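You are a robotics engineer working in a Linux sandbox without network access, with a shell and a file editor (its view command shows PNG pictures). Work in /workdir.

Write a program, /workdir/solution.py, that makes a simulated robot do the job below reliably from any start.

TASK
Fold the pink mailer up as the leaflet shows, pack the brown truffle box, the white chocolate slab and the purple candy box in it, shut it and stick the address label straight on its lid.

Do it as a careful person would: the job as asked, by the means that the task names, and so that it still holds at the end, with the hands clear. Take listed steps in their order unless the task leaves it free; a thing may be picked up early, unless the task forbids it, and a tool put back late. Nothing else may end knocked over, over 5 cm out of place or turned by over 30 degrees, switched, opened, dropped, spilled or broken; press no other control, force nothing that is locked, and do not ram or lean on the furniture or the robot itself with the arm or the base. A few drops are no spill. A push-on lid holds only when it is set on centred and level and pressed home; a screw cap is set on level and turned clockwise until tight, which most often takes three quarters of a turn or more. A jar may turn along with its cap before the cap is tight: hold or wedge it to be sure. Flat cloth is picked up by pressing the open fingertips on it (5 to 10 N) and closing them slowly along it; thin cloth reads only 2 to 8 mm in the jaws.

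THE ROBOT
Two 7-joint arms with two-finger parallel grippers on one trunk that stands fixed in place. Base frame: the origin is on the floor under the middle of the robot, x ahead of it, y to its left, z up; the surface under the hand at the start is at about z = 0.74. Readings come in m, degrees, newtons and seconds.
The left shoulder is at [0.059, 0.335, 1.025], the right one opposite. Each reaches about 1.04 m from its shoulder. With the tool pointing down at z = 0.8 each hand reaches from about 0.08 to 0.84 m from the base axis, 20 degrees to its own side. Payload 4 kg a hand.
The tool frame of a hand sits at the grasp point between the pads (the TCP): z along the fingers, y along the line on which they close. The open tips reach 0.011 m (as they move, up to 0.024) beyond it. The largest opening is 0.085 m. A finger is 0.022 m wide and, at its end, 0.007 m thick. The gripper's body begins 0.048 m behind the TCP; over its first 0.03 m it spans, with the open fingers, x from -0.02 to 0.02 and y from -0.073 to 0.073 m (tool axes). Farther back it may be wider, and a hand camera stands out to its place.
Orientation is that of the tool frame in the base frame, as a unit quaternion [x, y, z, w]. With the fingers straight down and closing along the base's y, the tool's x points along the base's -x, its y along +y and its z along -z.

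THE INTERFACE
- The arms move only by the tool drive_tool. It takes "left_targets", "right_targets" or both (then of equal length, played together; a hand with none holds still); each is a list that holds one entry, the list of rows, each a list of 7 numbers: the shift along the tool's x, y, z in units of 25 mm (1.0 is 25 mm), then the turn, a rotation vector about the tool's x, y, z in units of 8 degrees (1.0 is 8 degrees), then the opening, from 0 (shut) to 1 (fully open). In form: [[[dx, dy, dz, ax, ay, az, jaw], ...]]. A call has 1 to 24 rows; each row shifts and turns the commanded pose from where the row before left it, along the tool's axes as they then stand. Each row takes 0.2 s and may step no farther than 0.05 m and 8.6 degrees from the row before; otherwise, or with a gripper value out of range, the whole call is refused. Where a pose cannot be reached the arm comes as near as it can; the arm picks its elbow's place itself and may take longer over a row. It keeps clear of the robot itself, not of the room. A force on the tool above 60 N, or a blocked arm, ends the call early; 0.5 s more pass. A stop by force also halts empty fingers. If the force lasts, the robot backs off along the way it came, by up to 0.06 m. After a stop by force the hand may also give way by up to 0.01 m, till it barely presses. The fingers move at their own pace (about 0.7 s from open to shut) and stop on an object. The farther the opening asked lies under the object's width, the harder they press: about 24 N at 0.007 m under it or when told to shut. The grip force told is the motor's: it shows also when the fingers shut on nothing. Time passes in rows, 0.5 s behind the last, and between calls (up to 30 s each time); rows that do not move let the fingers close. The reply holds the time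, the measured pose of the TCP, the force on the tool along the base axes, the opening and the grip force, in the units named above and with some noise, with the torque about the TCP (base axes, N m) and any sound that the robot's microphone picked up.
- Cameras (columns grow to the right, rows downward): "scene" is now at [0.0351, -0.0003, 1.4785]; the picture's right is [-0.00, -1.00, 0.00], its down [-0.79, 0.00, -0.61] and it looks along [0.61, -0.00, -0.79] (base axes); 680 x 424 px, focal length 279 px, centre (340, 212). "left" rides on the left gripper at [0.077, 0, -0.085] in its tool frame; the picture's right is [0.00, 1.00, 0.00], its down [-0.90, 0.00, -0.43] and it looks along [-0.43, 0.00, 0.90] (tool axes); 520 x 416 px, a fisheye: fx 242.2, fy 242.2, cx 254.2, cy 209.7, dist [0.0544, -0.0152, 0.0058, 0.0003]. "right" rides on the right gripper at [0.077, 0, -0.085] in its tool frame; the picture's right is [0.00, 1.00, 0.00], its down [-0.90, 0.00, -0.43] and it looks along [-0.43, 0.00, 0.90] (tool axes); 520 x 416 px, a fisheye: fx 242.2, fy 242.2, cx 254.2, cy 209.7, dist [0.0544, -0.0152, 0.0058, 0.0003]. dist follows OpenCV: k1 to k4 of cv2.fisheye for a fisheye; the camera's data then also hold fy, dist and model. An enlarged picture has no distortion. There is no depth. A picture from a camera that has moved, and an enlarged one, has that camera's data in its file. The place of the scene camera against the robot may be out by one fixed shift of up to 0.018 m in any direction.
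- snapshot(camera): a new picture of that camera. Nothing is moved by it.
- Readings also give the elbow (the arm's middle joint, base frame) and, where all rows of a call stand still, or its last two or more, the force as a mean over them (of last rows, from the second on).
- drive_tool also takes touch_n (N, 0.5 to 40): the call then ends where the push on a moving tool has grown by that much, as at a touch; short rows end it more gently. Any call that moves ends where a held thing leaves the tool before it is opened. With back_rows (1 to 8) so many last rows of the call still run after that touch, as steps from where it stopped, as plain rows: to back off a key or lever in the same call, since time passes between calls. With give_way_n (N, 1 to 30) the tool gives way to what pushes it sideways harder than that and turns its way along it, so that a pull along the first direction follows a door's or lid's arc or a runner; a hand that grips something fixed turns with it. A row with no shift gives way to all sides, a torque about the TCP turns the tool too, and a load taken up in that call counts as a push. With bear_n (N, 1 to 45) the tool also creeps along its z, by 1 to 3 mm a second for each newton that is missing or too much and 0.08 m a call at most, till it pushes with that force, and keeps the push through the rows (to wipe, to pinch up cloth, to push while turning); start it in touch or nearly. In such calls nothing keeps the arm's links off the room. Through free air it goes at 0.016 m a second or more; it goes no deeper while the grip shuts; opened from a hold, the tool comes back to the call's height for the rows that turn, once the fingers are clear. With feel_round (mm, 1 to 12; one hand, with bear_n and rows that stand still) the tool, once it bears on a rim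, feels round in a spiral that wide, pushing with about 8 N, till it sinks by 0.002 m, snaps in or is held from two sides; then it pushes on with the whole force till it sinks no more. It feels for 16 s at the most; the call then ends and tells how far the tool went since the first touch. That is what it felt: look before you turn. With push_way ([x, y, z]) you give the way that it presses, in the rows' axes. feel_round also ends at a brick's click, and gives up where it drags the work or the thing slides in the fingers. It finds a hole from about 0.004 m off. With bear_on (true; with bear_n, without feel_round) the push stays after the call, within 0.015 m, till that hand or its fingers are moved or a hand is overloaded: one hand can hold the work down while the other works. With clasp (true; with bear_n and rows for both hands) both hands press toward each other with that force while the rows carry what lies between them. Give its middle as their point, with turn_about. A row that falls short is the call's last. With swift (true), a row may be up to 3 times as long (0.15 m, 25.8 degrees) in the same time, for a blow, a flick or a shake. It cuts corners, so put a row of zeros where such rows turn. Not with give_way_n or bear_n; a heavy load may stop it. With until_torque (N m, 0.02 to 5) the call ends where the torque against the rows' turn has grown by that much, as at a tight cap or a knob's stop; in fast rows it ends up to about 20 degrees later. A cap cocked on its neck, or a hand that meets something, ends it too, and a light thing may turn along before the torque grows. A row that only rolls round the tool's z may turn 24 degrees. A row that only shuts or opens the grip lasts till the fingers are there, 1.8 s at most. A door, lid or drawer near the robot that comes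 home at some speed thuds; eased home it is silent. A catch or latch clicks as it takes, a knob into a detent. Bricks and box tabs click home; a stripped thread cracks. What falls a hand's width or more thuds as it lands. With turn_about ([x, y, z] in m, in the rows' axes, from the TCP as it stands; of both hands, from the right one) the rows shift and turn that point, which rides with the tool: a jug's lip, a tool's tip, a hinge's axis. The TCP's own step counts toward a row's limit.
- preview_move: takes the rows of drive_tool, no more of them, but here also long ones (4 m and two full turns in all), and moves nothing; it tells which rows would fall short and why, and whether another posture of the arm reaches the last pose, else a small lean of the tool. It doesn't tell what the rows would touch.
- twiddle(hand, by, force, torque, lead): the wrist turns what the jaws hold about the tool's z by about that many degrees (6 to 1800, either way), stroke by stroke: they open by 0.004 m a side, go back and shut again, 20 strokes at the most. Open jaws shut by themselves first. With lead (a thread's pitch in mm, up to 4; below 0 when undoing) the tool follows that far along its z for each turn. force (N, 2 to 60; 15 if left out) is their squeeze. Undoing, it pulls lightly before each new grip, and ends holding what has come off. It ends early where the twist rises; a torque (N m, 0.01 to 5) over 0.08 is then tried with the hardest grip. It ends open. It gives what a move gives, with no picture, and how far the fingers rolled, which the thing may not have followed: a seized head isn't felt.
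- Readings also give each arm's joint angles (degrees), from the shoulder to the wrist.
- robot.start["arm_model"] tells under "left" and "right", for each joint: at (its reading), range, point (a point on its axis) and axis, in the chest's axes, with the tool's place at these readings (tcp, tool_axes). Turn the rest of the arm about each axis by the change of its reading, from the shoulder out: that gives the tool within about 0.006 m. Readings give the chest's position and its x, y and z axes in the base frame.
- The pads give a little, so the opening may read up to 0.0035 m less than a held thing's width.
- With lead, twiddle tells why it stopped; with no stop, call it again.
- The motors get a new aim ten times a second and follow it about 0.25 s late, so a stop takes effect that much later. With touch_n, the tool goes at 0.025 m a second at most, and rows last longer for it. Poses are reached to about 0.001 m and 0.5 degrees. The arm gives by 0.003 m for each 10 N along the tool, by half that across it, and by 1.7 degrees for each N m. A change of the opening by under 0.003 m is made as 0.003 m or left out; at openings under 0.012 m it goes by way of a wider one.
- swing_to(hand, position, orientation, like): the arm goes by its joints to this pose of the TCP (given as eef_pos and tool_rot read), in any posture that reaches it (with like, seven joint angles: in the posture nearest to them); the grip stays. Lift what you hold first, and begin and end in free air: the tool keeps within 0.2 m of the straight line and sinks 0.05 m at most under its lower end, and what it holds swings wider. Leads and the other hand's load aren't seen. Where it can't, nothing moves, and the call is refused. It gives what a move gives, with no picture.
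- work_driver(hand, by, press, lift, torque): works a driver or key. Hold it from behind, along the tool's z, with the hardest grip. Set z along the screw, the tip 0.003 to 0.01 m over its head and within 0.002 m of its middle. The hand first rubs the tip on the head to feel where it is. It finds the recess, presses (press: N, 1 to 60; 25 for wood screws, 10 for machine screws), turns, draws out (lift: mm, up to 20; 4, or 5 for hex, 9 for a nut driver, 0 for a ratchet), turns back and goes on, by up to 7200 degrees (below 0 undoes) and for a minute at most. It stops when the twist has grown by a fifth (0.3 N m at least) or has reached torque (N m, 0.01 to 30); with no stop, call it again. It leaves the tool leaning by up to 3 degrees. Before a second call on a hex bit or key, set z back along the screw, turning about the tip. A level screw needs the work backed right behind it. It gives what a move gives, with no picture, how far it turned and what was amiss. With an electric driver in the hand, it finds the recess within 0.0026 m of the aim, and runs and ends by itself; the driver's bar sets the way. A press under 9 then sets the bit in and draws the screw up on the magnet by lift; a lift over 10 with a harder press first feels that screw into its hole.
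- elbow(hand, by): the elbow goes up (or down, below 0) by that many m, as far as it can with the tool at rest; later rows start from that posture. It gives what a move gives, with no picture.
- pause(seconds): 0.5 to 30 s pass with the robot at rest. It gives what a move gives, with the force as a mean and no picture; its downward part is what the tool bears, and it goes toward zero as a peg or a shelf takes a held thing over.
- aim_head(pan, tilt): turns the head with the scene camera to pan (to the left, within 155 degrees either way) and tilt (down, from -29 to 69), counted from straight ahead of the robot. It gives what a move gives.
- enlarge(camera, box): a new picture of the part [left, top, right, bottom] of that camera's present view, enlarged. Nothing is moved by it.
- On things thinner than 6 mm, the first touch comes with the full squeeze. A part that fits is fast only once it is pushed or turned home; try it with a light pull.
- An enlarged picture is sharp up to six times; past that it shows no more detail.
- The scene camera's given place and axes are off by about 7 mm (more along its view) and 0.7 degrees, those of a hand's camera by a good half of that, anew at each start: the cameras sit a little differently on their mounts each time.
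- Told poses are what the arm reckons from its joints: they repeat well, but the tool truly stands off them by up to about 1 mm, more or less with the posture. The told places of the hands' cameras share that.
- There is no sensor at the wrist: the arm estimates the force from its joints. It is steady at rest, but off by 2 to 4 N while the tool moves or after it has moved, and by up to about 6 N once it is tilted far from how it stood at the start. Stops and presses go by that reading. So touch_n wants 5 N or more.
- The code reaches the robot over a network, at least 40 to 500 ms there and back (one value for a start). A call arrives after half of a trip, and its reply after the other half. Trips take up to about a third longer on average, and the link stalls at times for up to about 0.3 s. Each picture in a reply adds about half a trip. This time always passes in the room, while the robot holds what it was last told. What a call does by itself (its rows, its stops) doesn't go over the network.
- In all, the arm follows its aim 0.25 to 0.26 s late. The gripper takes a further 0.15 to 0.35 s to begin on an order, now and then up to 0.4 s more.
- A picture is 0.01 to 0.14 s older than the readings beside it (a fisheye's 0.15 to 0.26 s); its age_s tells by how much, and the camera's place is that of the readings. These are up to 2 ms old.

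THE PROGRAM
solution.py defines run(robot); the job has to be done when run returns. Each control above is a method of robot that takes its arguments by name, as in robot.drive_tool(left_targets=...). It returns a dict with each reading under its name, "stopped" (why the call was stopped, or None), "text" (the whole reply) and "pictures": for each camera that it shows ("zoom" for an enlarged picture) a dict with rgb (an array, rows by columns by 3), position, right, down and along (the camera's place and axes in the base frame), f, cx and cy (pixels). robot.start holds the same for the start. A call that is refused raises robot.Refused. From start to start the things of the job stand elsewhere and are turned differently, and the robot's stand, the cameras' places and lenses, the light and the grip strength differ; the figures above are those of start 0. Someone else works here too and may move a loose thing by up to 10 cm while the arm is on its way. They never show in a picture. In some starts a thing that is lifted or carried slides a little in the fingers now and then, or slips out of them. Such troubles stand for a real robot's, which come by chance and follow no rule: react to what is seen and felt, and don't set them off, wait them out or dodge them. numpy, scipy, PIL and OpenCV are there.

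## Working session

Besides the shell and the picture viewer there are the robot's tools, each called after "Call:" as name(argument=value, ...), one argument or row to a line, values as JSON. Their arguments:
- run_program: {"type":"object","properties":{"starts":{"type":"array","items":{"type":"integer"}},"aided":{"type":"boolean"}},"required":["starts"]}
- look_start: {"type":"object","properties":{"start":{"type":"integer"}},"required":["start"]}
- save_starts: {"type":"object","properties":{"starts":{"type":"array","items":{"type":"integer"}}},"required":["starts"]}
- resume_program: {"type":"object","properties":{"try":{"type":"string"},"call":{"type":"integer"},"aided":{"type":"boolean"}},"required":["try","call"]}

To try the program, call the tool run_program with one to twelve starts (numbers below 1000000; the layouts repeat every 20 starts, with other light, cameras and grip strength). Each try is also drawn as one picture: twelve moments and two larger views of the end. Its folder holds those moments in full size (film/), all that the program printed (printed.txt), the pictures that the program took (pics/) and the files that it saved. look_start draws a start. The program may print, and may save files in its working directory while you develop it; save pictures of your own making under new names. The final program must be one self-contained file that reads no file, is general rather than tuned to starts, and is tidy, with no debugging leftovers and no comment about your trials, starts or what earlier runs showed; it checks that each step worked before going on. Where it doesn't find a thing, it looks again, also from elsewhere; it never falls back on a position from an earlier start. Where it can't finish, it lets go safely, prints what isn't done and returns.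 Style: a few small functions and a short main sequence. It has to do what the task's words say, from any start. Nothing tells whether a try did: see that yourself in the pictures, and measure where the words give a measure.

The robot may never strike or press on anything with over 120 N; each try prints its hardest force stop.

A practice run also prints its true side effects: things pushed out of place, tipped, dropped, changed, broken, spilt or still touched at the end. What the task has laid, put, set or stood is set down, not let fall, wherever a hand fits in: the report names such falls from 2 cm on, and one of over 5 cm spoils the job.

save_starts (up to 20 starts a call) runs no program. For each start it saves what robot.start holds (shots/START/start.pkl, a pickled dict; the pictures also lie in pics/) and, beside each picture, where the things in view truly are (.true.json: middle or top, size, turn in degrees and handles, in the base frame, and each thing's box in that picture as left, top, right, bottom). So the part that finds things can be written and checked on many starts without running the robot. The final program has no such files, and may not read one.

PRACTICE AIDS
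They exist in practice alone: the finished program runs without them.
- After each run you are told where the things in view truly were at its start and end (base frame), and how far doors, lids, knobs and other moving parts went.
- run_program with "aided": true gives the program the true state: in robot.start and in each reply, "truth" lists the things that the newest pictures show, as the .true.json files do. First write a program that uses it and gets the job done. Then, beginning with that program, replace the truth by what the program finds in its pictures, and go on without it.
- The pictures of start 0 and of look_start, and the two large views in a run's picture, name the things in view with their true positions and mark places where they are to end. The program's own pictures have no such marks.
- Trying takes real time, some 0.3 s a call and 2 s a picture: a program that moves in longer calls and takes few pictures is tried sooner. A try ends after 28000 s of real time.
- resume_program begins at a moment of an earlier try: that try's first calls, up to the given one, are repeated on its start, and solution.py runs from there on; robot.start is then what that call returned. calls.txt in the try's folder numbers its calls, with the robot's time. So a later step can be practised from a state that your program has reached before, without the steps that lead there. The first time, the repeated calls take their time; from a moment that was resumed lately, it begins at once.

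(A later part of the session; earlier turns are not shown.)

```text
truly, parts that move: pink mailer right outer wall turns from 90 (shut) to 0 (open) degrees: 0 at the start, -0.1 to 90.2 on the way, 89.6 at the end; pink mailer right wall top turns from 90 (shut) to 0 (open) degrees: -0 at the start, -0 to 98.7 on the way, 92.6 at the end; pink mailer right front ear turns from 90 (shut) to 0 (open) degrees: -0 at the start, -0 to 157.1 on the way, 89.5 at the end; pink mailer right inner wall turns from 90 (shut) to 0 (open) degrees: -0 at the start, -0 to 109 on the way, 86.7 at the end; pink mailer right back ear turns from 90 (shut) to 0 (open) degrees: 0 at the start, -38.4 to 172 on the way, 89.5 at the end; pink mailer left lid wing turns from 90 (shut) to 0 (open) degrees: 0 at the start, 0 to 149.9 on the way, 95.7 at the end; pink mailer front wall turns from 90 (shut) to 0 (open) degrees: 0 at the start, 0 to 90.6 on the way, 89.4 at the end; pink mailer back wall turns from 90 (shut) to 0 (open) degrees: -0 at the start, -0 to 162.4 on the way, 90.9 at the end

start 1012: the program ran to its end; ended at 584 s after 215 calls; force stops 0; side effects: none; picture: runs/063_start1012/film.png
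truly, at the start (base frame, m): pink mailer middle [0.415, 0.03, 0.749], turned -90.0 degrees; brown truffle box middle [0.351, 0.334, 0.757], turned -172.0 degrees; pink mailer inside top [0.419, 0.03, 0.751], turned -90.0 degrees; white chocolate slab middle [0.53, 0.333, 0.756], turned 127.0 degrees; purple candy box middle [0.631, 0.392, 0.757], turned -67.0 degrees; address label middle [0.463, -0.29, 0.824], turned -90.0 degrees; pink mailer right back ear middle [0.502, -0.085, 0.749], turned to 0.0 degrees (shut 90.0, open 0.0); pink mailer right lid wing middle [0.59, -0.075, 0.749], turned to 0.0 degrees (shut 90.0, open 0.0); pink mailer right outer wall middle [0.415, -0.095, 0.749], turned to 0.0 degrees (shut 90.0, open 0.0); pink mailer right wall top middle [0.415, -0.13, 0.749], turned to -0.0 degrees (shut 90.0, open 0.0); pink mailer back wall middle [0.503, 0.03, 0.749], turned to -0.0 degrees (shut 90.0, open 0.0); pink mailer lid middle [0.589, 0.03, 0.749], turned to 0.0 degrees (shut 90.0, open 0.0); pink mailer right inner wall middle [0.415, -0.164, 0.749], turned to -0.0 degrees (shut 90.0, open 0.0); parcel board middle [0.51, 0.03, 0.744], turned -90.0 degrees; label feeder middle [0.521, -0.29, 0.785], turned -90.0 degrees; pink mailer left inner wall middle [0.415, 0.224, 0.749], turned to -0.0 degrees (shut 90.0, open 0.0)
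truly, at the end (base frame, m): pink mailer inside top [0.51, 0.018, 0.751], turned -89.0 degrees; address label middle [0.512, -0.002, 0.812], turned -89.0 degrees; label feeder middle [0.522, -0.29, 0.785], turned -90.0 degrees; pink t-shirt middle [0.666, -0.529, 0.772], its own corners (two of the hem, then the upper outer ends) [[0.67, -0.608, 0.741], [0.662, -0.536, 0.741], [0.764, -0.48, 0.741], [0.589, -0.584, 0.741]], the middle of its top edge [0.688, -0.445, 0.745], 20% lying open; red checked napkin middle [0.693, 0.563, 0.76], its own corners [[0.588, 0.586, 0.741], [0.643, 0.512, 0.741], [0.654, 0.483, 0.741], [0.805, 0.633, 0.741]], 26% lying open; pink mailer left wall top middle [0.504, 0.108, 0.812], turned to 92.1 degrees (shut 90.0, open 0.0); pink mailer left outer wall middle [0.504, 0.111, 0.781], turned to 89.6 degrees (shut 90.0, open 0.0); pink mailer left inner wall middle [0.504, 0.104, 0.781], turned to 87.2 degrees (shut 90.0, open 0.0); pink mailer right wall top middle [0.508, -0.073, 0.812], turned to 90.6 degrees (shut 90.0, open 0.0); pink mailer right outer wall middle [0.508, -0.076, 0.781], turned to 89.6 degrees (shut 90.0, open 0.0); pink mailer right inner wall middle [0.508, -0.069, 0.781], turned to 88.8 degrees (shut 90.0, open 0.0); pink mailer right lid wing middle [0.509, -0.064, 0.787], turned to 91.5 degrees (shut 90.0, open 0.0); pink mailer lid middle [0.506, 0.018, 0.81], turned to 91.5 degrees (shut 90.0, open 0.0)
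truly, parts that move: pink mailer right back ear turns from 90 (shut) to 0 (open) degrees: 0 at the start, -40.4 to 172 on the way, 89.5 at the end; pink mailer right lid wing turns from 90 (shut) to 0 (open) degrees: 0 at the start, 0 to 172 on the way, 91.5 at the end; pink mailer right outer wall turns from 90 (shut) to 0 (open) degrees: 0 at the start, -0.1 to 90.4 on the way, 89.6 at the end; pink mailer right wall top turns from 90 (shut) to 0 (open) degrees: -0 at the start, -0 to 98.7 on the way, 90.6 at the end; pink mailer back wall turns from 90 (shut) to 0 (open) degrees: -0 at the start, -0.1 to 162.6 on the way, 90.9 at the end; pink mailer lid turns from 90 (shut) to 0 (open) degrees: 0 at the start, -1.2 to 91.5 on the way, 91.5 at the end; pink mailer right inner wall turns from 90 (shut) to 0 (open) degrees: -0 at the start, -0 to 108.8 on the way, 88.8 at the end; pink mailer left inner wall turns from 90 (shut) to 0 (open) degrees: -0 at the start, -0 to 109.3 on the way, 87.2 at the end

start 1013: the program ran to its end; ended at 559 s after 214 calls; force stops 0; side effects: none; picture: runs/063_start1013/film.png
truly, at the start (base frame, m): pink mailer middle [0.493, 0.034, 0.749], turned -104.0 degrees; brown truffle box middle [0.411, 0.318, 0.757], turned -84.0 degrees; pink mailer inside top [0.497, 0.033, 0.751], turned -104.0 degrees; white chocolate slab middle [0.492, 0.4, 0.756], turned 102.0 degrees; purple candy box middle [0.583, 0.355, 0.757], turned -116.0 degrees; address label middle [0.521, -0.291, 0.824], turned -89.0 degrees; pink mailer right wall top middle [0.454, -0.121, 0.749], turned to -0.0 degrees (shut 90.0, open 0.0); pink mailer right outer wall middle [0.462, -0.087, 0.749], turned to 0.0 degrees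 (shut 90.0, open 0.0); pink mailer right inner wall middle [0.445, -0.154, 0.749], turned to -0.0 degrees (shut 90.0, open 0.0); pink mailer left inner wall middle [0.54, 0.222, 0.749], turned to -0.0 degrees (shut 90.0, open 0.0); pink mailer left front ear middle [0.437, 0.167, 0.749], turned to -0.0 degrees (shut 90.0, open 0.0); pink mailer left wall top middle [0.532, 0.189, 0.749], turned to -0.0 degrees (shut 90.0, open 0.0); pink mailer right front ear middle [0.381, -0.056, 0.749], turned to -0.0 degrees (shut 90.0, open 0.0); pink mailer right back ear middle [0.549, -0.099, 0.749], turned to 0.0 degrees (shut 90.0, open 0.0); pink mailer left outer wall middle [0.523, 0.155, 0.749], turned to 0.0 degrees (shut 90.0, open 0.0); pink mailer front wall middle [0.408, 0.055, 0.749], turned to 0.0 degrees (shut 90.0, open 0.0)
truly, at the end (base frame, m): pink mailer inside top [0.508, 0.027, 0.751], turned -89.0 degrees; address label middle [0.51, 0.009, 0.812], turned -88.0 degrees; label feeder middle [0.58, -0.29, 0.785], turned -89.0 degrees; pink t-shirt middle [0.716, -0.529, 0.772], its own corners (two of the hem, then the upper outer ends) [[0.72, -0.608, 0.741], [0.712, -0.536, 0.741], [0.814, -0.48, 0.741], [0.639, -0.584, 0.741]], the middle of its top edge [0.738, -0.445, 0.745], 20% lying open; pink mailer left wall top middle [0.502, 0.117, 0.812], turned to 90.7 degrees (shut 90.0, open 0.0); pink mailer left outer wall middle [0.502, 0.12, 0.781], turned to 89.6 degrees (shut 90.0, open 0.0); pink mailer left inner wall middle [0.502, 0.113, 0.781], turned to 88.7 degrees (shut 90.0, open 0.0); red checked napkin middle [0.743, 0.563, 0.76], its own corners [[0.638, 0.586, 0.741], [0.693, 0.512, 0.741], [0.704, 0.483, 0.741], [0.855, 0.633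, 0.741]], 26% lying open; pink mailer right wall top middle [0.505, -0.064, 0.812], turned to 90.9 degrees (shut 90.0, open 0.0); pink mailer right outer wall middle [0.505, -0.067, 0.781], turned to 89.6 degrees (shut 90.0, open 0.0); pink mailer right inner wall middle [0.505, -0.06, 0.781], turned to 88.4 degrees (shut 90.0, open 0.0); pink mailer right lid wing middle [0.506, -0.055, 0.787], turned to 91.6 degrees (shut 90.0, open 0.0); pink mailer lid middle [0.504, 0.027, 0.81], turned to 91.5 degrees (shut 90.0, open 0.0)
truly, parts that move: pink mailer right wall top turns from 90 (shut) to 0 (open) degrees: -0 at the start, -0 to 98.2 on the way, 90.9 at the end; pink mailer right outer wall turns from 90 (shut) to 0 (open) degrees: 0 at the start, -0.1 to 90 on the way, 89.6 at the end; pink mailer right inner wall turns from 90 (shut) to 0 (open) degrees: -0 at the start, -0 to 109.3 on the way, 88.4 at the end; pink mailer left inner wall turns from 90 (shut) to 0 (open) degrees: -0 at the start, -0 to 110.2 on the way, 88.7 at the end; pink mailer left front ear turns from 90 (shut) to 0 (open) degrees: -0 at the start, -0 to 157.9 on the way, 89.5 at the end; pink mailer left wall top turns from 90 (shut) to 0 (open) degrees: -0 at the start, -0.6 to 98.6 on the way, 90.7 at the end; pink mailer right front ear turns from 90 (shut) to 0 (open) degrees: -0 at the start, -0 to 155.2 on the way, 89.5 at the end; pink mailer right back ear turns from 90 (shut) to 0 (open) degrees: 0 at the start, -39.9 to 172 on the way, 89.5 at the end

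start 1014: the program ran to its end; ended at 570 s after 214 calls; force stops 0; side effects: none; picture: runs/063_start1014/film.png
truly, at the start (base frame, m): pink mailer middle [0.393, -0.07, 0.749], turned -70.0 degrees; brown truffle box middle [0.298, 0.215, 0.757], turned 148.0 degrees; pink mailer inside top [0.397, -0.069, 0.751], turned -70.0 degrees; white chocolate slab middle [0.455, 0.206, 0.756], turned 161.0 degrees; purple candy box middle [0.548, 0.308, 0.757], turned 22.0 degrees; address label middle [0.413, -0.39, 0.824], turned -90.0 degrees; pink mailer right outer wall middle [0.436, -0.188, 0.749], turned to 0.0 degrees (shut 90.0, open 0.0); pink mailer right back ear middle [0.514, -0.149, 0.749], turned to 0.0 degrees (shut 90.0, open 0.0); pink mailer right wall top middle [0.447, -0.22, 0.749], turned to -0.0 degrees (shut 90.0, open 0.0); parcel board middle [0.46, -0.07, 0.744], turned -90.0 degrees; pink mailer back wall middle [0.476, -0.04, 0.749], turned to -0.0 degrees (shut 90.0, open 0.0); pink mailer right front ear middle [0.351, -0.208, 0.749], turned to -0.0 degrees (shut 90.0, open 0.0); pink mailer right inner wall middle [0.459, -0.253, 0.749], turned to -0.0 degrees (shut 90.0, open 0.0); pink mailer front wall middle [0.311, -0.1, 0.749], turned to 0.0 degrees (shut 90.0, open 0.0); pink mailer right lid wing middle [0.593, -0.109, 0.749], turned to 0.0 degrees (shut 90.0, open 0.0); pink mailer left lid wing middle [0.522, 0.088, 0.749], turned to 0.0 degrees (shut 90.0, open 0.0)
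truly, at the end (base frame, m): pink mailer inside top [0.51, -0.077, 0.751], turned -89.0 degrees; address label middle [0.51, -0.093, 0.812], turned -90.0 degrees; label feeder middle [0.471, -0.39, 0.785], turned -90.0 degrees; red checked napkin middle [0.643, 0.463, 0.76], its own corners [[0.538, 0.486, 0.741], [0.593, 0.412, 0.741], [0.604, 0.383, 0.741], [0.755, 0.533, 0.741]], 26% lying open; pink mailer right wall top middle [0.507, -0.167, 0.812], turned to 92.1 degrees (shut 90.0, open 0.0); pink mailer right outer wall middle [0.507, -0.17, 0.781], turned to 89.6 degrees (shut 90.0, open 0.0); pink mailer right lid wing middle [0.508, -0.158, 0.787], turned to 91.8 degrees (shut 90.0, open 0.0); pink mailer right inner wall middle [0.507, -0.163, 0.781], turned to 87.3 degrees (shut 90.0, open 0.0); pink t-shirt middle [0.616, -0.629, 0.772], its own corners (two of the hem, then the upper outer ends) [[0.62, -0.708, 0.741], [0.612, -0.636, 0.741], [0.714, -0.58, 0.741], [0.539, -0.684, 0.741]], the middle of its top edge [0.638, -0.545, 0.745], 20% lying open; pink mailer lid middle [0.506, -0.077, 0.81], turned to 91.5 degrees (shut 90.0, open 0.0); pink mailer back wall middle [0.562, -0.076, 0.781], turned to 91.0 degrees (shut 90.0, open 0.0); pink mailer front wall middle [0.449, -0.078, 0.781], turned to 89.3 degrees (shut 90.0, open 0.0); pink mailer tuck flap middle [0.452, -0.078, 0.78], turned to 88.1 degrees (shut 90.0, open 0.0); parcel board middle [0.461, -0.07, 0.744], turned -90.0 degrees; pink mailer left wall top middle [0.505, 0.013, 0.812], turned to 91.5 degrees (shut 90.0, open 0.0)
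truly, parts that move: pink mailer right outer wall turns from 90 (shut) to 0 (open) degrees: 0 at the start, -0.1 to 90.4 on the way, 89.6 at the end; pink mailer right back ear turns from 90 (shut) to 0 (open) degrees: 0 at the start, -39 to 168.6 on the way, 89.5 at the end; pink mailer right wall top turns from 90 (shut) to 0 (open) degrees: -0 at the start, -0 to 99.2 on the way, 92.1 at the end; pink mailer back wall turns from 90 (shut) to 0 (open) degrees: -0 at the start, -0 to 162.3 on the way, 91 at the end; pink mailer right front ear turns from 90 (shut) to 0 (open) degrees: -0 at the start, -0 to 160.5 on the way, 89.5 at the end; pink mailer right inner wall turns from 90 (shut) to 0 (open) degrees: -0 at the start, -0 to 109.1 on the way, 87.3 at the end; pink mailer front wall turns from 90 (shut) to 0 (open) degrees: 0 at the start, 0 to 89.8 on the way, 89.3 at the end; pink mailer right lid wing turns from 90 (shut) to 0 (open) degrees: 0 at the start, 0 to 172 on the way, 91.8 at the end

start 1015: the program ran to its end; ended at 586 s after 213 calls; force stops 0; side effects: none; picture: runs/063_start1015/film.png
truly, at the start (base frame, m): pink mailer middle [0.513, -0.005, 0.749], turned -101.0 degrees; brown truffle box middle [0.563, 0.281, 0.757], turned 8.0 degrees; pink mailer inside top [0.517, -0.006, 0.751], turned -101.0 degrees; white chocolate slab middle [0.656, 0.334, 0.756], turned -84.0 degrees; purple candy box middle [0.367, 0.314, 0.757], turned -38.0 degrees; address label middle [0.518, -0.326, 0.824], turned -90.0 degrees; pink mailer left inner wall middle [0.549, 0.185, 0.749], turned to -0.0 degrees (shut 90.0, open 0.0); pink mailer right front ear middle [0.406, -0.102, 0.749], turned to -0.0 degrees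 (shut 90.0, open 0.0); pink mailer right outer wall middle [0.489, -0.128, 0.749], turned to 0.0 degrees (shut 90.0, open 0.0); pink mailer right wall top middle [0.483, -0.162, 0.749], turned to -0.0 degrees (shut 90.0, open 0.0); pink mailer left wall top middle [0.543, 0.152, 0.749], turned to -0.0 degrees (shut 90.0, open 0.0); pink mailer left front ear middle [0.449, 0.124, 0.749], turned to -0.0 degrees (shut 90.0, open 0.0); pink mailer right inner wall middle [0.476, -0.196, 0.749], turned to -0.0 degrees (shut 90.0, open 0.0); pink mailer left outer wall middle [0.536, 0.117, 0.749], turned to 0.0 degrees (shut 90.0, open 0.0); pink mailer front wall middle [0.426, 0.011, 0.749], turned to 0.0 degrees (shut 90.0, open 0.0); pink mailer right back ear middle [0.576, -0.135, 0.749], turned to 0.0 degrees (shut 90.0, open 0.0)
truly, at the end (base frame, m): pink mailer inside top [0.507, -0.008, 0.751], turned -87.0 degrees; address label middle [0.507, -0.027, 0.812], turned -86.0 degrees; label feeder middle [0.576, -0.326, 0.785], turned -90.0 degrees; red checked napkin middle [0.743, 0.513, 0.76], its own corners [[0.638, 0.536, 0.741], [0.693, 0.462, 0.741], [0.704, 0.433, 0.741], [0.855, 0.583, 0.741]], 26% lying open; pink t-shirt middle [0.716, -0.579, 0.772], its own corners (two of the hem, then the upper outer ends) [[0.72, -0.658, 0.741], [0.712, -0.586, 0.741], [0.814, -0.53, 0.741], [0.639, -0.634, 0.741]], the middle of its top edge [0.738, -0.495, 0.745], 20% lying open; pink mailer right wall top middle [0.508, -0.099, 0.812], turned to 92.3 degrees (shut 90.0, open 0.0); pink mailer left wall top middle [0.498, 0.081, 0.812], turned to 91.7 degrees (shut 90.0, open 0.0); pink mailer right outer wall middle [0.508, -0.102, 0.781], turned to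 89.6 degrees (shut 90.0, open 0.0); pink mailer right inner wall middle [0.508, -0.095, 0.781], turned to 87.1 degrees (shut 90.0, open 0.0); pink mailer right lid wing middle [0.508, -0.09, 0.787], turned to 92.2 degrees (shut 90.0, open 0.0); pink mailer left outer wall middle [0.497, 0.085, 0.781], turned to 89.6 degrees (shut 90.0, open 0.0); pink mailer left inner wall middle [0.498, 0.078, 0.781], turned to 87.6 degrees (shut 90.0, open 0.0); pink mailer lid middle [0.503, -0.009, 0.81], turned to 91.5 degrees (shut 90.0, open 0.0)
truly, parts that move: pink mailer left inner wall turns from 90 (shut) to 0 (open) degrees: -0 at the start, -0 to 109.1 on the way, 87.6 at the end; pink mailer right front ear turns from 90 (shut) to 0 (open) degrees: -0 at the start, -0 to 157.5 on the way, 89.5 at the end; pink mailer right outer wall turns from 90 (shut) to 0 (open) degrees: 0 at the start, 0 to 90 on the way, 89.6 at the end; pink mailer right wall top turns from 90 (shut) to 0 (open) degrees: -0 at the start, -0 to 98.6 on the way, 92.3 at the end; pink mailer left wall top turns from 90 (shut) to 0 (open) degrees: -0 at the start, -0 to 98.7 on the way, 91.7 at the end; pink mailer left front ear turns from 90 (shut) to 0 (open) degrees: -0 at the start, -0 to 155.9 on the way, 89.5 at the end; pink mailer right inner wall turns from 90 (shut) to 0 (open) degrees: -0 at the start, -0 to 109.4 on the way, 87.1 at the end; pink mailer left outer wall turns from 90 (shut) to 0 (open) degrees: 0 at the start, -5.3 to 90.1 on the way, 89.6 at the end

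start 1016: the program ran to its end; ended at 503 s after 213 calls; force stops 0; side effects: none; picture: runs/063_start1016/film.png
truly, at the start (base frame, m): pink mailer middle [0.515, -0.02, 0.749], turned -90.0 degrees; brown truffle box middle [0.476, 0.357, 0.757], turned 15.0 degrees; pink mailer inside top [0.519, -0.02, 0.751], turned -90.0 degrees; white chocolate slab middle [0.472, 0.258, 0.756], turned -88.0 degrees; purple candy box middle [0.756, 0.256, 0.757], turned 23.0 degrees; address label middle [0.563, -0.34, 0.824], turned -90.0 degrees; pink mailer right front ear middle [0.428, -0.135, 0.749], turned to -0.0 degrees (shut 90.0, open 0.0); pink mailer left inner wall middle [0.515, 0.174, 0.749], turned to -0.0 degrees (shut 90.0, open 0.0); pink mailer front wall middle [0.427, -0.02, 0.749], turned to 0.0 degrees (shut 90.0, open 0.0); pink mailer right outer wall middle [0.515, -0.145, 0.749], turned to 0.0 degrees (shut 90.0, open 0.0); pink mailer right wall top middle [0.515, -0.18, 0.749], turned to -0.0 degrees (shut 90.0, open 0.0); pink mailer left wall top middle [0.515, 0.14, 0.749], turned to -0.0 degrees (shut 90.0, open 0.0); pink mailer right inner wall middle [0.515, -0.214, 0.749], turned to -0.0 degrees (shut 90.0, open 0.0); pink mailer right back ear middle [0.602, -0.135, 0.749], turned to 0.0 degrees (shut 90.0, open 0.0); pink mailer back wall middle [0.603, -0.02, 0.749], turned to -0.0 degrees (shut 90.0, open 0.0); parcel board middle [0.61, -0.02, 0.744], turned -90.0 degrees
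truly, at the end (base frame, m): pink mailer inside top [0.509, -0.016, 0.751], turned -90.0 degrees; address label middle [0.51, -0.036, 0.812], turned -91.0 degrees; label feeder middle [0.622, -0.34, 0.785], turned -90.0 degrees; pink mailer right wall top middle [0.505, -0.106, 0.813], turned to 90.0 degrees (shut 90.0, open 0.0); pink mailer right outer wall middle [0.505, -0.11, 0.781], turned to 89.6 degrees (shut 90.0, open 0.0); pink mailer right inner wall middle [0.505, -0.102, 0.782], turned to 89.3 degrees (shut 90.0, open 0.0); pink mailer right lid wing middle [0.506, -0.098, 0.787], turned to 90.6 degrees (shut 90.0, open 0.0); pink mailer left wall top middle [0.504, 0.074, 0.813], turned to 89.8 degrees (shut 90.0, open 0.0); pink t-shirt middle [0.766, -0.579, 0.772], its own corners (two of the hem, then the upper outer ends) [[0.771, -0.658, 0.741], [0.762, -0.586, 0.741], [0.864, -0.529, 0.741], [0.689, -0.633, 0.741]], the middle of its top edge [0.788, -0.495, 0.745], 20% lying open; red checked napkin middle [0.793, 0.513, 0.76], its own corners [[0.688, 0.537, 0.741], [0.743, 0.462, 0.741], [0.754, 0.434, 0.741], [0.904, 0.583, 0.741]], 26% lying open; pink mailer left outer wall middle [0.504, 0.077, 0.781], turned to 89.6 degrees (shut 90.0, open 0.0); pink mailer left inner wall middle [0.504, 0.07, 0.782], turned to 89.6 degrees (shut 90.0, open 0.0); pink mailer lid middle [0.505, -0.016, 0.81], turned to 91.5 degrees (shut 90.0, open 0.0)
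truly, parts that move: pink mailer right front ear turns from 90 (shut) to 0 (open) degrees: -0 at the start, -0 to 159.5 on the way, 89.5 at the end; pink mailer left inner wall turns from 90 (shut) to 0 (open) degrees: -0 at the start, -0 to 109.8 on the way, 89.6 at the end; pink mailer front wall turns from 90 (shut) to 0 (open) degrees: 0 at the start, 0 to 89.8 on the way, 89.4 at the end; pink mailer right outer wall turns from 90 (shut) to 0 (open) degrees: 0 at the start, -0.1 to 90.4 on the way, 89.6 at the end; pink mailer right wall top turns from 90 (shut) to 0 (open) degrees: -0 at the start, -0 to 98.7 on the way, 90 at the end; pink mailer left wall top turns from 90 (shut) to 0 (open) degrees: -0 at the start, -0 to 99.3 on the way, 89.8 at the end; pink mailer right inner wall turns from 90 (shut) to 0 (open) degrees: -0 at the start, -0 to 109 on the way, 89.3 at the end; pink mailer right back ear turns from 90 (shut) to 0 (open) degrees: 0 at the start, -36.7 to 172 on the way, 89.5 at the end

start 1017: the program ran to its end; ended at 486 s after 213 calls; force stops 0; side effects: none; picture: runs/063_start1017/film.png
truly, at the start (base frame, m): pink mailer middle [0.509, -0.042, 0.749], turned -31.0 degrees; brown truffle box middle [0.383, 0.231, 0.757], turned 97.0 degrees; pink mailer inside top [0.511, -0.038, 0.751], turned -31.0 degrees; white chocolate slab middle [0.483, 0.36, 0.756], turned 67.0 degrees; purple candy box middle [0.594, 0.341, 0.757], turned 38.0 degrees; address label middle [0.463, -0.34, 0.824], turned -90.0 degrees; pink mailer front wall middle [0.464, -0.117, 0.749], turned to 0.0 degrees (shut 90.0, open 0.0); pink mailer left front ear middle [0.366, -0.057, 0.749], turned to -0.0 degrees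 (shut 90.0, open 0.0); pink mailer left lid wing middle [0.508, 0.162, 0.749], turned to 0.0 degrees (shut 90.0, open 0.0); pink mailer right front ear middle [0.563, -0.175, 0.749], turned to -0.0 degrees (shut 90.0, open 0.0); label feeder middle [0.521, -0.34, 0.785], turned -90.0 degrees; parcel board middle [0.51, -0.02, 0.744], turned -90.0 degrees; pink mailer left outer wall middle [0.402, 0.022, 0.749], turned to 0.0 degrees (shut 90.0, open 0.0); pink mailer tuck flap middle [0.641, 0.179, 0.749], turned to 0.0 degrees (shut 90.0, open 0.0); pink mailer right outer wall middle [0.616, -0.106, 0.749], turned to 0.0 degrees (shut 90.0, open 0.0); pink mailer left wall top middle [0.372, 0.04, 0.749], turned to -0.0 degrees (shut 90.0, open 0.0)
truly, at the end (base frame, m): pink mailer inside top [0.508, 0.0, 0.751], turned -88.0 degrees; address label middle [0.508, -0.018, 0.812], turned -88.0 degrees; label feeder middle [0.521, -0.34, 0.785], turned -90.0 degrees; red checked napkin middle [0.693, 0.513, 0.76], its own corners [[0.588, 0.537, 0.741], [0.643, 0.462, 0.741], [0.654, 0.434, 0.741], [0.804, 0.583, 0.741]], 26% lying open; pink t-shirt middle [0.666, -0.579, 0.772], its own corners (two of the hem, then the upper outer ends) [[0.671, -0.658, 0.741], [0.662, -0.586, 0.741], [0.764, -0.529, 0.741], [0.589, -0.633, 0.741]], the middle of its top edge [0.688, -0.495, 0.745], 20% lying open; pink mailer right wall top middle [0.507, -0.091, 0.812], turned to 92.2 degrees (shut 90.0, open 0.0); pink mailer left wall top middle [0.501, 0.09, 0.812], turned to 91.3 degrees (shut 90.0, open 0.0); pink mailer right outer wall middle [0.507, -0.094, 0.781], turned to 89.6 degrees (shut 90.0, open 0.0); pink mailer left outer wall middle [0.501, 0.093,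 0.781], turned to 89.6 degrees (shut 90.0, open 0.0); pink mailer right inner wall middle [0.507, -0.087, 0.781], turned to 87.2 degrees (shut 90.0, open 0.0); pink mailer left inner wall middle [0.501, 0.086, 0.781], turned to 88.1 degrees (shut 90.0, open 0.0); pink mailer right lid wing middle [0.508, -0.082, 0.787], turned to 90.7 degrees (shut 90.0, open 0.0)
truly, parts that move: pink mailer front wall turns from 90 (shut) to 0 (open) degrees: 0 at the start, 0 to 89.5 on the way, 89.4 at the end; pink mailer left front ear turns from 90 (shut) to 0 (open) degrees: -0 at the start, -0 to 157 on the way, 89.5 at the end; pink mailer left lid wing turns from 90 (shut) to 0 (open) degrees: 0 at the start, 0 to 148.1 on the way, 94.9 at the end; pink mailer right front ear turns from 90 (shut) to 0 (open) degrees: -0 at the start, -0 to 156.6 on the way, 89.5 at the end; pink mailer left outer wall turns from 90 (shut) to 0 (open) degrees: 0 at the start, -5 to 90.3 on the way, 89.6 at the end; pink mailer tuck flap turns from 90 (shut) to 0 (open) degrees: 0 at the start, -0.2 to 114.9 on the way, 88.1 at the end; pink mailer right outer wall turns from 90 (shut) to 0 (open) degrees: 0 at the start, -0.1 to 90.4 on the way, 89.6 at the end; pink mailer left wall top turns from 90 (shut) to 0 (open) degrees: -0 at the start, -0.2 to 98.5 on the way, 91.3 at the end

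start 1018: the program ran to its end; ended at 496 s after 213 calls; force stops 0; side effects: none; picture: runs/063_start1018/film.png
truly, at the start (base frame, m): pink mailer middle [0.415, -0.02, 0.749], turned -90.0 degrees; brown truffle box middle [0.588, 0.259, 0.757], turned -90.0 degrees; pink mailer inside top [0.419, -0.02, 0.751], turned -90.0 degrees; white chocolate slab middle [0.55, 0.359, 0.756], turned -143.0 degrees; purple candy box middle [0.652, 0.23, 0.757], turned 101.0 degrees; address label middle [0.463, -0.34, 0.824], turned -90.0 degrees; pink mailer right outer wall middle [0.415, -0.145, 0.749], turned to 0.0 degrees (shut 90.0, open 0.0); pink mailer right back ear middle [0.502, -0.135, 0.749], turned to 0.0 degrees (shut 90.0, open 0.0); pink mailer back wall middle [0.503, -0.02, 0.749], turned to -0.0 degrees (shut 90.0, open 0.0); pink mailer right wall top middle [0.415, -0.18, 0.749], turned to -0.0 degrees (shut 90.0, open 0.0); parcel board middle [0.51, -0.02, 0.744], turned -90.0 degrees; pink mailer right inner wall middle [0.415, -0.214, 0.749], turned to -0.0 degrees (shut 90.0, open 0.0); pink mailer right front ear middle [0.328, -0.135, 0.749], turned to -0.0 degrees (shut 90.0, open 0.0); pink mailer front wall middle [0.327, -0.02, 0.749], turned to 0.0 degrees (shut 90.0, open 0.0); pink mailer right lid wing middle [0.59, -0.125, 0.749], turned to 0.0 degrees (shut 90.0, open 0.0); pink mailer lid middle [0.589, -0.02, 0.749], turned to 0.0 degrees (shut 90.0, open 0.0)
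truly, at the end (base frame, m): pink mailer inside top [0.506, -0.031, 0.751], turned -88.0 degrees; address label middle [0.512, -0.049, 0.812], turned -88.0 degrees; label feeder middle [0.522, -0.34, 0.785], turned -90.0 degrees; red checked napkin middle [0.693, 0.513, 0.76], its own corners [[0.588, 0.537, 0.741], [0.643, 0.462, 0.741], [0.654, 0.434, 0.741], [0.804, 0.583, 0.741]], 26% lying open; pink t-shirt middle [0.666, -0.579, 0.772], its own corners (two of the hem, then the upper outer ends) [[0.671, -0.658, 0.741], [0.662, -0.586, 0.741], [0.764, -0.529, 0.741], [0.589, -0.633, 0.741]], the middle of its top edge [0.688, -0.495, 0.745], 20% lying open; pink mailer right wall top middle [0.505, -0.122, 0.812], turned to 91.5 degrees (shut 90.0, open 0.0); pink mailer right outer wall middle [0.505, -0.125, 0.781], turned to 89.6 degrees (shut 90.0, open 0.0); pink mailer right lid wing middle [0.506, -0.113, 0.787], turned to 90.7 degrees (shut 90.0, open 0.0); pink mailer right inner wall middle [0.505, -0.118, 0.781], turned to 87.9 degrees (shut 90.0, open 0.0); pink mailer left wall top middle [0.5, 0.059, 0.812], turned to 91.7 degrees (shut 90.0, open 0.0); pink mailer left outer wall middle [0.5, 0.062, 0.781], turned to 89.6 degrees (shut 90.0, open 0.0); pink mailer left inner wall middle [0.5, 0.055, 0.781], turned to 87.7 degrees (shut 90.0, open 0.0); pink mailer lid middle [0.503, -0.032, 0.81], turned to 91.5 degrees (shut 90.0, open 0.0); pink mailer back wall middle [0.558, -0.03, 0.781], turned to 90.9 degrees (shut 90.0, open 0.0)
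truly, parts that move: pink mailer right outer wall turns from 90 (shut) to 0 (open) degrees: 0 at the start, 0 to 90.4 on the way, 89.6 at the end; pink mailer right back ear turns from 90 (shut) to 0 (open) degrees: 0 at the start, -39.4 to 171.3 on the way, 89.5 at the end; pink mailer back wall turns from 90 (shut) to 0 (open) degrees: -0 at the start, -0 to 162.5 on the way, 90.9 at the end; pink mailer right wall top turns from 90 (shut) to 0 (open) degrees: -0 at the start, -0 to 98.7 on the way, 91.5 at the end; pink mailer right inner wall turns from 90 (shut) to 0 (open) degrees: -0 at the start, -0 to 109.1 on the way, 87.9 at the end; pink mailer right front ear turns from 90 (shut) to 0 (open) degrees: -0 at the start, -0 to 158.9 on the way, 89.5 at the end; pink mailer front wall turns from 90 (shut) to 0 (open) degrees: 0 at the start, 0 to 89.6 on the way, 89.4 at the end; pink mailer right lid wing turns from 90 (shut) to 0 (open) degrees: 0 at the start, 0 to 172 on the way, 90.7 at the end

start 1019: the program ran to its end; ended at 548 s after 214 calls; force stops 0; side effects: none; picture: runs/063_start1019/film.png
truly, at the start (base frame, m): pink mailer middle [0.589, -0.028, 0.749], turned -150.0 degrees; brown truffle box middle [0.62, 0.182, 0.757], turned -171.0 degrees; pink mailer inside top [0.591, -0.031, 0.751], turned -150.0 degrees; white chocolate slab middle [0.416, 0.208, 0.756], turned 63.0 degrees; purple candy box middle [0.716, 0.26, 0.757], turned 149.0 degrees; address label middle [0.563, -0.44, 0.824], turned -90.0 degrees; pink mailer right back ear middle [0.532, -0.16, 0.749], turned to 0.0 degrees (shut 90.0, open 0.0); pink mailer right lid wing middle [0.584, -0.232, 0.749], turned to 0.0 degrees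 (shut 90.0, open 0.0); pink mailer right inner wall middle [0.42, -0.123, 0.749], turned to -0.0 degrees (shut 90.0, open 0.0); pink mailer right wall top middle [0.45, -0.107, 0.749], turned to -0.0 degrees (shut 90.0, open 0.0); pink mailer right outer wall middle [0.48, -0.089, 0.749], turned to 0.0 degrees (shut 90.0, open 0.0); parcel board middle [0.61, -0.12, 0.744], turned -90.0 degrees; label feeder middle [0.621, -0.44, 0.785], turned -90.0 degrees; pink mailer lid middle [0.675, -0.18, 0.749], turned to 0.0 degrees (shut 90.0, open 0.0); pink mailer back wall middle [0.632, -0.104, 0.749], turned to -0.0 degrees (shut 90.0, open 0.0); pink mailer front wall middle [0.546, 0.049, 0.749], turned to 0.0 degrees (shut 90.0, open 0.0)
truly, at the end (base frame, m): pink mailer inside top [0.507, -0.129, 0.751], turned -89.0 degrees; address label middle [0.51, -0.146, 0.812], turned -88.0 degrees; label feeder middle [0.622, -0.44, 0.785], turned -90.0 degrees; pink mailer right wall top middle [0.505, -0.219, 0.812], turned to 92.0 degrees (shut 90.0, open 0.0); pink mailer right outer wall middle [0.505, -0.223, 0.781], turned to 89.6 degrees (shut 90.0, open 0.0); pink mailer right lid wing middle [0.506, -0.211, 0.787], turned to 91.4 degrees (shut 90.0, open 0.0); pink mailer right inner wall middle [0.505, -0.216, 0.781], turned to 87.4 degrees (shut 90.0, open 0.0); pink mailer lid middle [0.504, -0.129, 0.81], turned to 91.5 degrees (shut 90.0, open 0.0); pink mailer back wall middle [0.559, -0.128, 0.781], turned to 90.9 degrees (shut 90.0, open 0.0); pink mailer front wall middle [0.446, -0.13, 0.781], turned to 89.4 degrees (shut 90.0, open 0.0); pink mailer tuck flap middle [0.449, -0.13, 0.78], turned to 88.1 degrees (shut 90.0, open 0.0); red checked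 napkin middle [0.793, 0.413, 0.76], its own corners [[0.688, 0.437, 0.741], [0.743, 0.362, 0.741], [0.754, 0.334, 0.741], [0.904, 0.483, 0.741]], 26% lying open; parcel board middle [0.611, -0.12, 0.744], turned -90.0 degrees; pink mailer left wall top middle [0.501, -0.039, 0.813], turned to 89.8 degrees (shut 90.0, open 0.0); pink mailer left inner wall middle [0.501, -0.043, 0.782], turned to 89.5 degrees (shut 90.0, open 0.0); pink mailer left outer wall middle [0.501, -0.036, 0.781], turned to 89.6 degrees (shut 90.0, open 0.0)
truly, parts that move: pink mailer right back ear turns from 90 (shut) to 0 (open) degrees: 0 at the start, -37.6 to 172 on the way, 89.5 at the end; pink mailer right lid wing turns from 90 (shut) to 0 (open) degrees: 0 at the start, 0 to 172 on the way, 91.4 at the end; pink mailer right inner wall turns from 90 (shut) to 0 (open) degrees: -0 at the start, -0 to 108.9 on the way, 87.4 at the end; pink mailer right wall top turns from 90 (shut) to 0 (open) degrees: -0 at the start, -0 to 98.8 on the way, 92 at the end; pink mailer right outer wall turns from 90 (shut) to 0 (open) degrees: 0 at the start, -0.1 to 90.3 on the way, 89.6 at the end; pink mailer lid turns from 90 (shut) to 0 (open) degrees: 0 at the start, -1.2 to 91.5 on the way, 91.5 at the end; pink mailer back wall turns from 90 (shut) to 0 (open) degrees: -0 at the start, -0.1 to 162.1 on the way, 90.9 at the end; pink mailer front wall turns from 90 (shut) to 0 (open) degrees: 0 at the start, 0 to 103.5 on the way, 89.4 at the end
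```

```bash
cd /workdir; for d in runs/063_start*; do echo "$d: printed=[$(cat $d/printed.txt | head -3)] pics=$(ls $d/pics/*.png | wc -l)"; done; ls runs/063_start1010 runs/063_start1010/pics runs/063_start1010/film | head -120
```

```text
runs/063_start1001: printed=[] pics=40
runs/063_start1010: printed=[] pics=44
runs/063_start1011: printed=[] pics=40
runs/063_start1012: printed=[] pics=40
runs/063_start1013: printed=[] pics=40
runs/063_start1014: printed=[] pics=40
runs/063_start1015: printed=[] pics=40
runs/063_start1016: printed=[] pics=40
runs/063_start1017: printed=[] pics=40
runs/063_start1018: printed=[] pics=40
runs/063_start1019: printed=[] pics=40
runs/063_start1010:
calls.txt
film
film.png
pics
printed.txt
solution.py

runs/063_start1010/film:
00_0s.png
01_28s.png
02_56s.png
03_85s.png
04_117s.png
05_153s.png
06_182s.png
07_238s.png
08_298s.png
09_376s.png
10_472s.png
11_562s.png

runs/063_start1010/pics:
000_left.json
000_left.png
000_right.json
000_right.png
000_scene.json
000_scene.png
004_left.json
004_left.png
007_right.json
007_right.png
009_left.json
009_left.png
012_left.json
012_left.png
019_right.json
019_right.png
021_right.json
021_right.png
025_right.json
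025_right.png
038_left.json
038_left.png
041_left.json
041_left.png
057_left.json
057_left.png
061_right.json
061_right.png
066_left.json
066_left.png
077_left.json
077_left.png
089_left.json
089_left.png
107_right.json
107_right.png
116_right.json
116_right.png
125_right.json
125_right.png
142_left.json
142_left.png
144_left.json
144_left.png
146_left.json
146_left.png
153_left.json
153_left.png
161_left.json
161_left.png
163_left.json
163_left.png
165_left.json
165_left.png
172_left.json
172_left.png
179_left.json
179_left.png
182_left.json
182_left.png
184_left.json
184_left.png
187_left.json
187_left.png
189_left.json
189_left.png
191_left.json
191_left.png
194_left.json
194_left.png
200_left.json
200_left.png
205_left.json
205_left.png
211_left.json
211_left.png
216_left.json
216_left.png
245_left.json
245_left.png
247_right.json
247_right.png
252_left.json
252_left.png
254_left.json
254_left.png
263_left.json
263_left.png
```

View /workdir/runs/063_start1010/film.png

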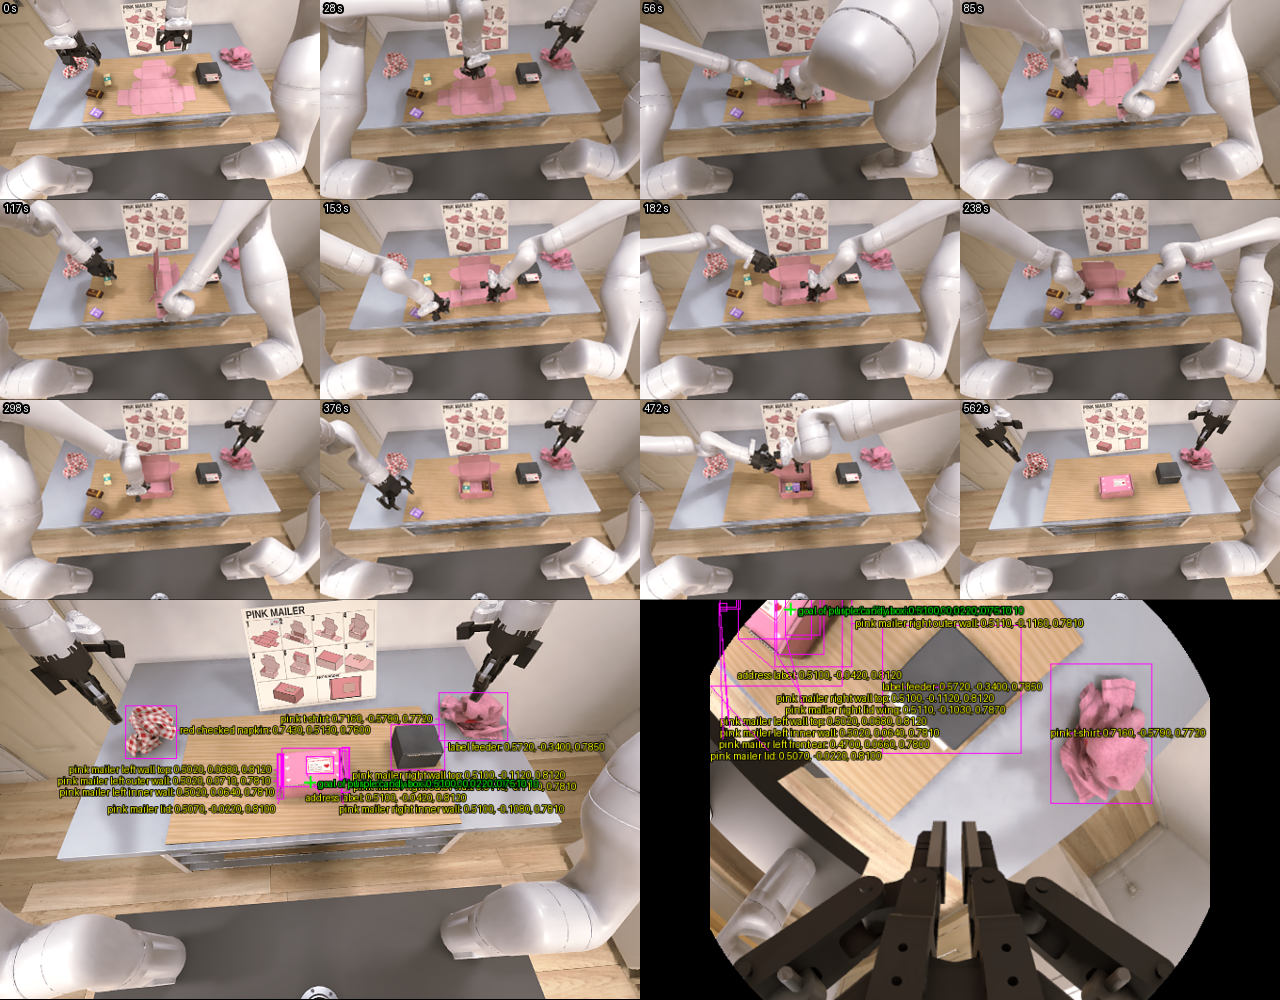

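```bash
cd /workdir && cat > dev/proof.py <<'E'
import sys,glob,os
from PIL import Image,ImageDraw
run=sys.argv[1]
ds=sorted(glob.glob(f'runs/{run}_start*'))
W,H=260,208
cols=3
rows=(len(ds)+cols-1)//cols
im=Image.new('RGB',(cols*2*W,rows*H))
for i,d in enumerate(ds):
    L=sorted(glob.glob(d+'/pics/*_left.png'))
    # the last four left pictures come after shutting
    for j,p in enumerate((L[-5],L[-1])):
        a=Image.open(p).convert('RGB').crop((100,10,420,266)).resize((W,H),Image.LANCZOS)
        ImageDraw.Draw(a).text((3,3),d.split('start')[1]+' '+os.path.basename(p)[:3],fill=(255,255,0))
        im.paste(a,((i%cols*2+j)*W,i//cols*H))
im.save(f'pics/proof_{run}.png')
E
python3 dev/proof.py 063; sed -n 140,200p runs/063_start1010/calls.txt | cut -c1-170
```

```text
140 359.8 s drive_tool
141 362.4 s drive_tool
142 365.1 s drive_tool
143 367.7 s drive_tool
144 369.3 s drive_tool
145 369.6 s snapshot
146 375.5 s drive_tool
147 375.8 s snapshot
148 378.1 s drive_tool
149 378.4 s snapshot
150 380.9 s drive_tool
151 385.9 s drive_tool
152 386.2 s snapshot
153 389.9 s drive_tool
154 390.1 s snapshot
155 393.5 s drive_tool
156 393.8 s snapshot
157 396.3 s drive_tool
158 396.6 s snapshot
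159 399.5 s drive_tool
160 401.9 s drive_tool
161 403.7 s drive_tool
162 406.3 s drive_tool
163 407.5 s drive_tool
164 407.8 s snapshot
165 410.9 s drive_tool
166 412.7 s drive_tool
167 414.9 s drive_tool
168 416.4 s drive_tool
169 416.6 s snapshot
170 421.6 s drive_tool
171 424.3 s drive_tool
172 426.3 s drive_tool
173 428.2 s drive_tool
174 428.5 s snapshot
175 434.3 s drive_tool
176 436.9 s drive_tool
177 438.9 s drive_tool
178 440.5 s drive_tool
179 440.8 s snapshot
180 446.6 s drive_tool
181 449.0 s swing_to
182 452.8 s drive_tool
183 456.6 s drive_tool
184 460.4 s drive_tool
185 462.9 s drive_tool
186 467.1 s drive_tool
187 469.5 s drive_tool
188 472.4 s drive_tool
189 475.8 s drive_tool
190 478.4 s drive_tool
191 482.1 s drive_tool
192 484.8 s drive_tool
193 488.2 s drive_tool
194 491.9 s drive_tool
195 493.2 s drive_tool
196 496.1 s drive_tool
197 498.3 s drive_tool
198 499.9 s drive_tool
199 501.8 s drive_tool
200 505.6 s drive_tool
```

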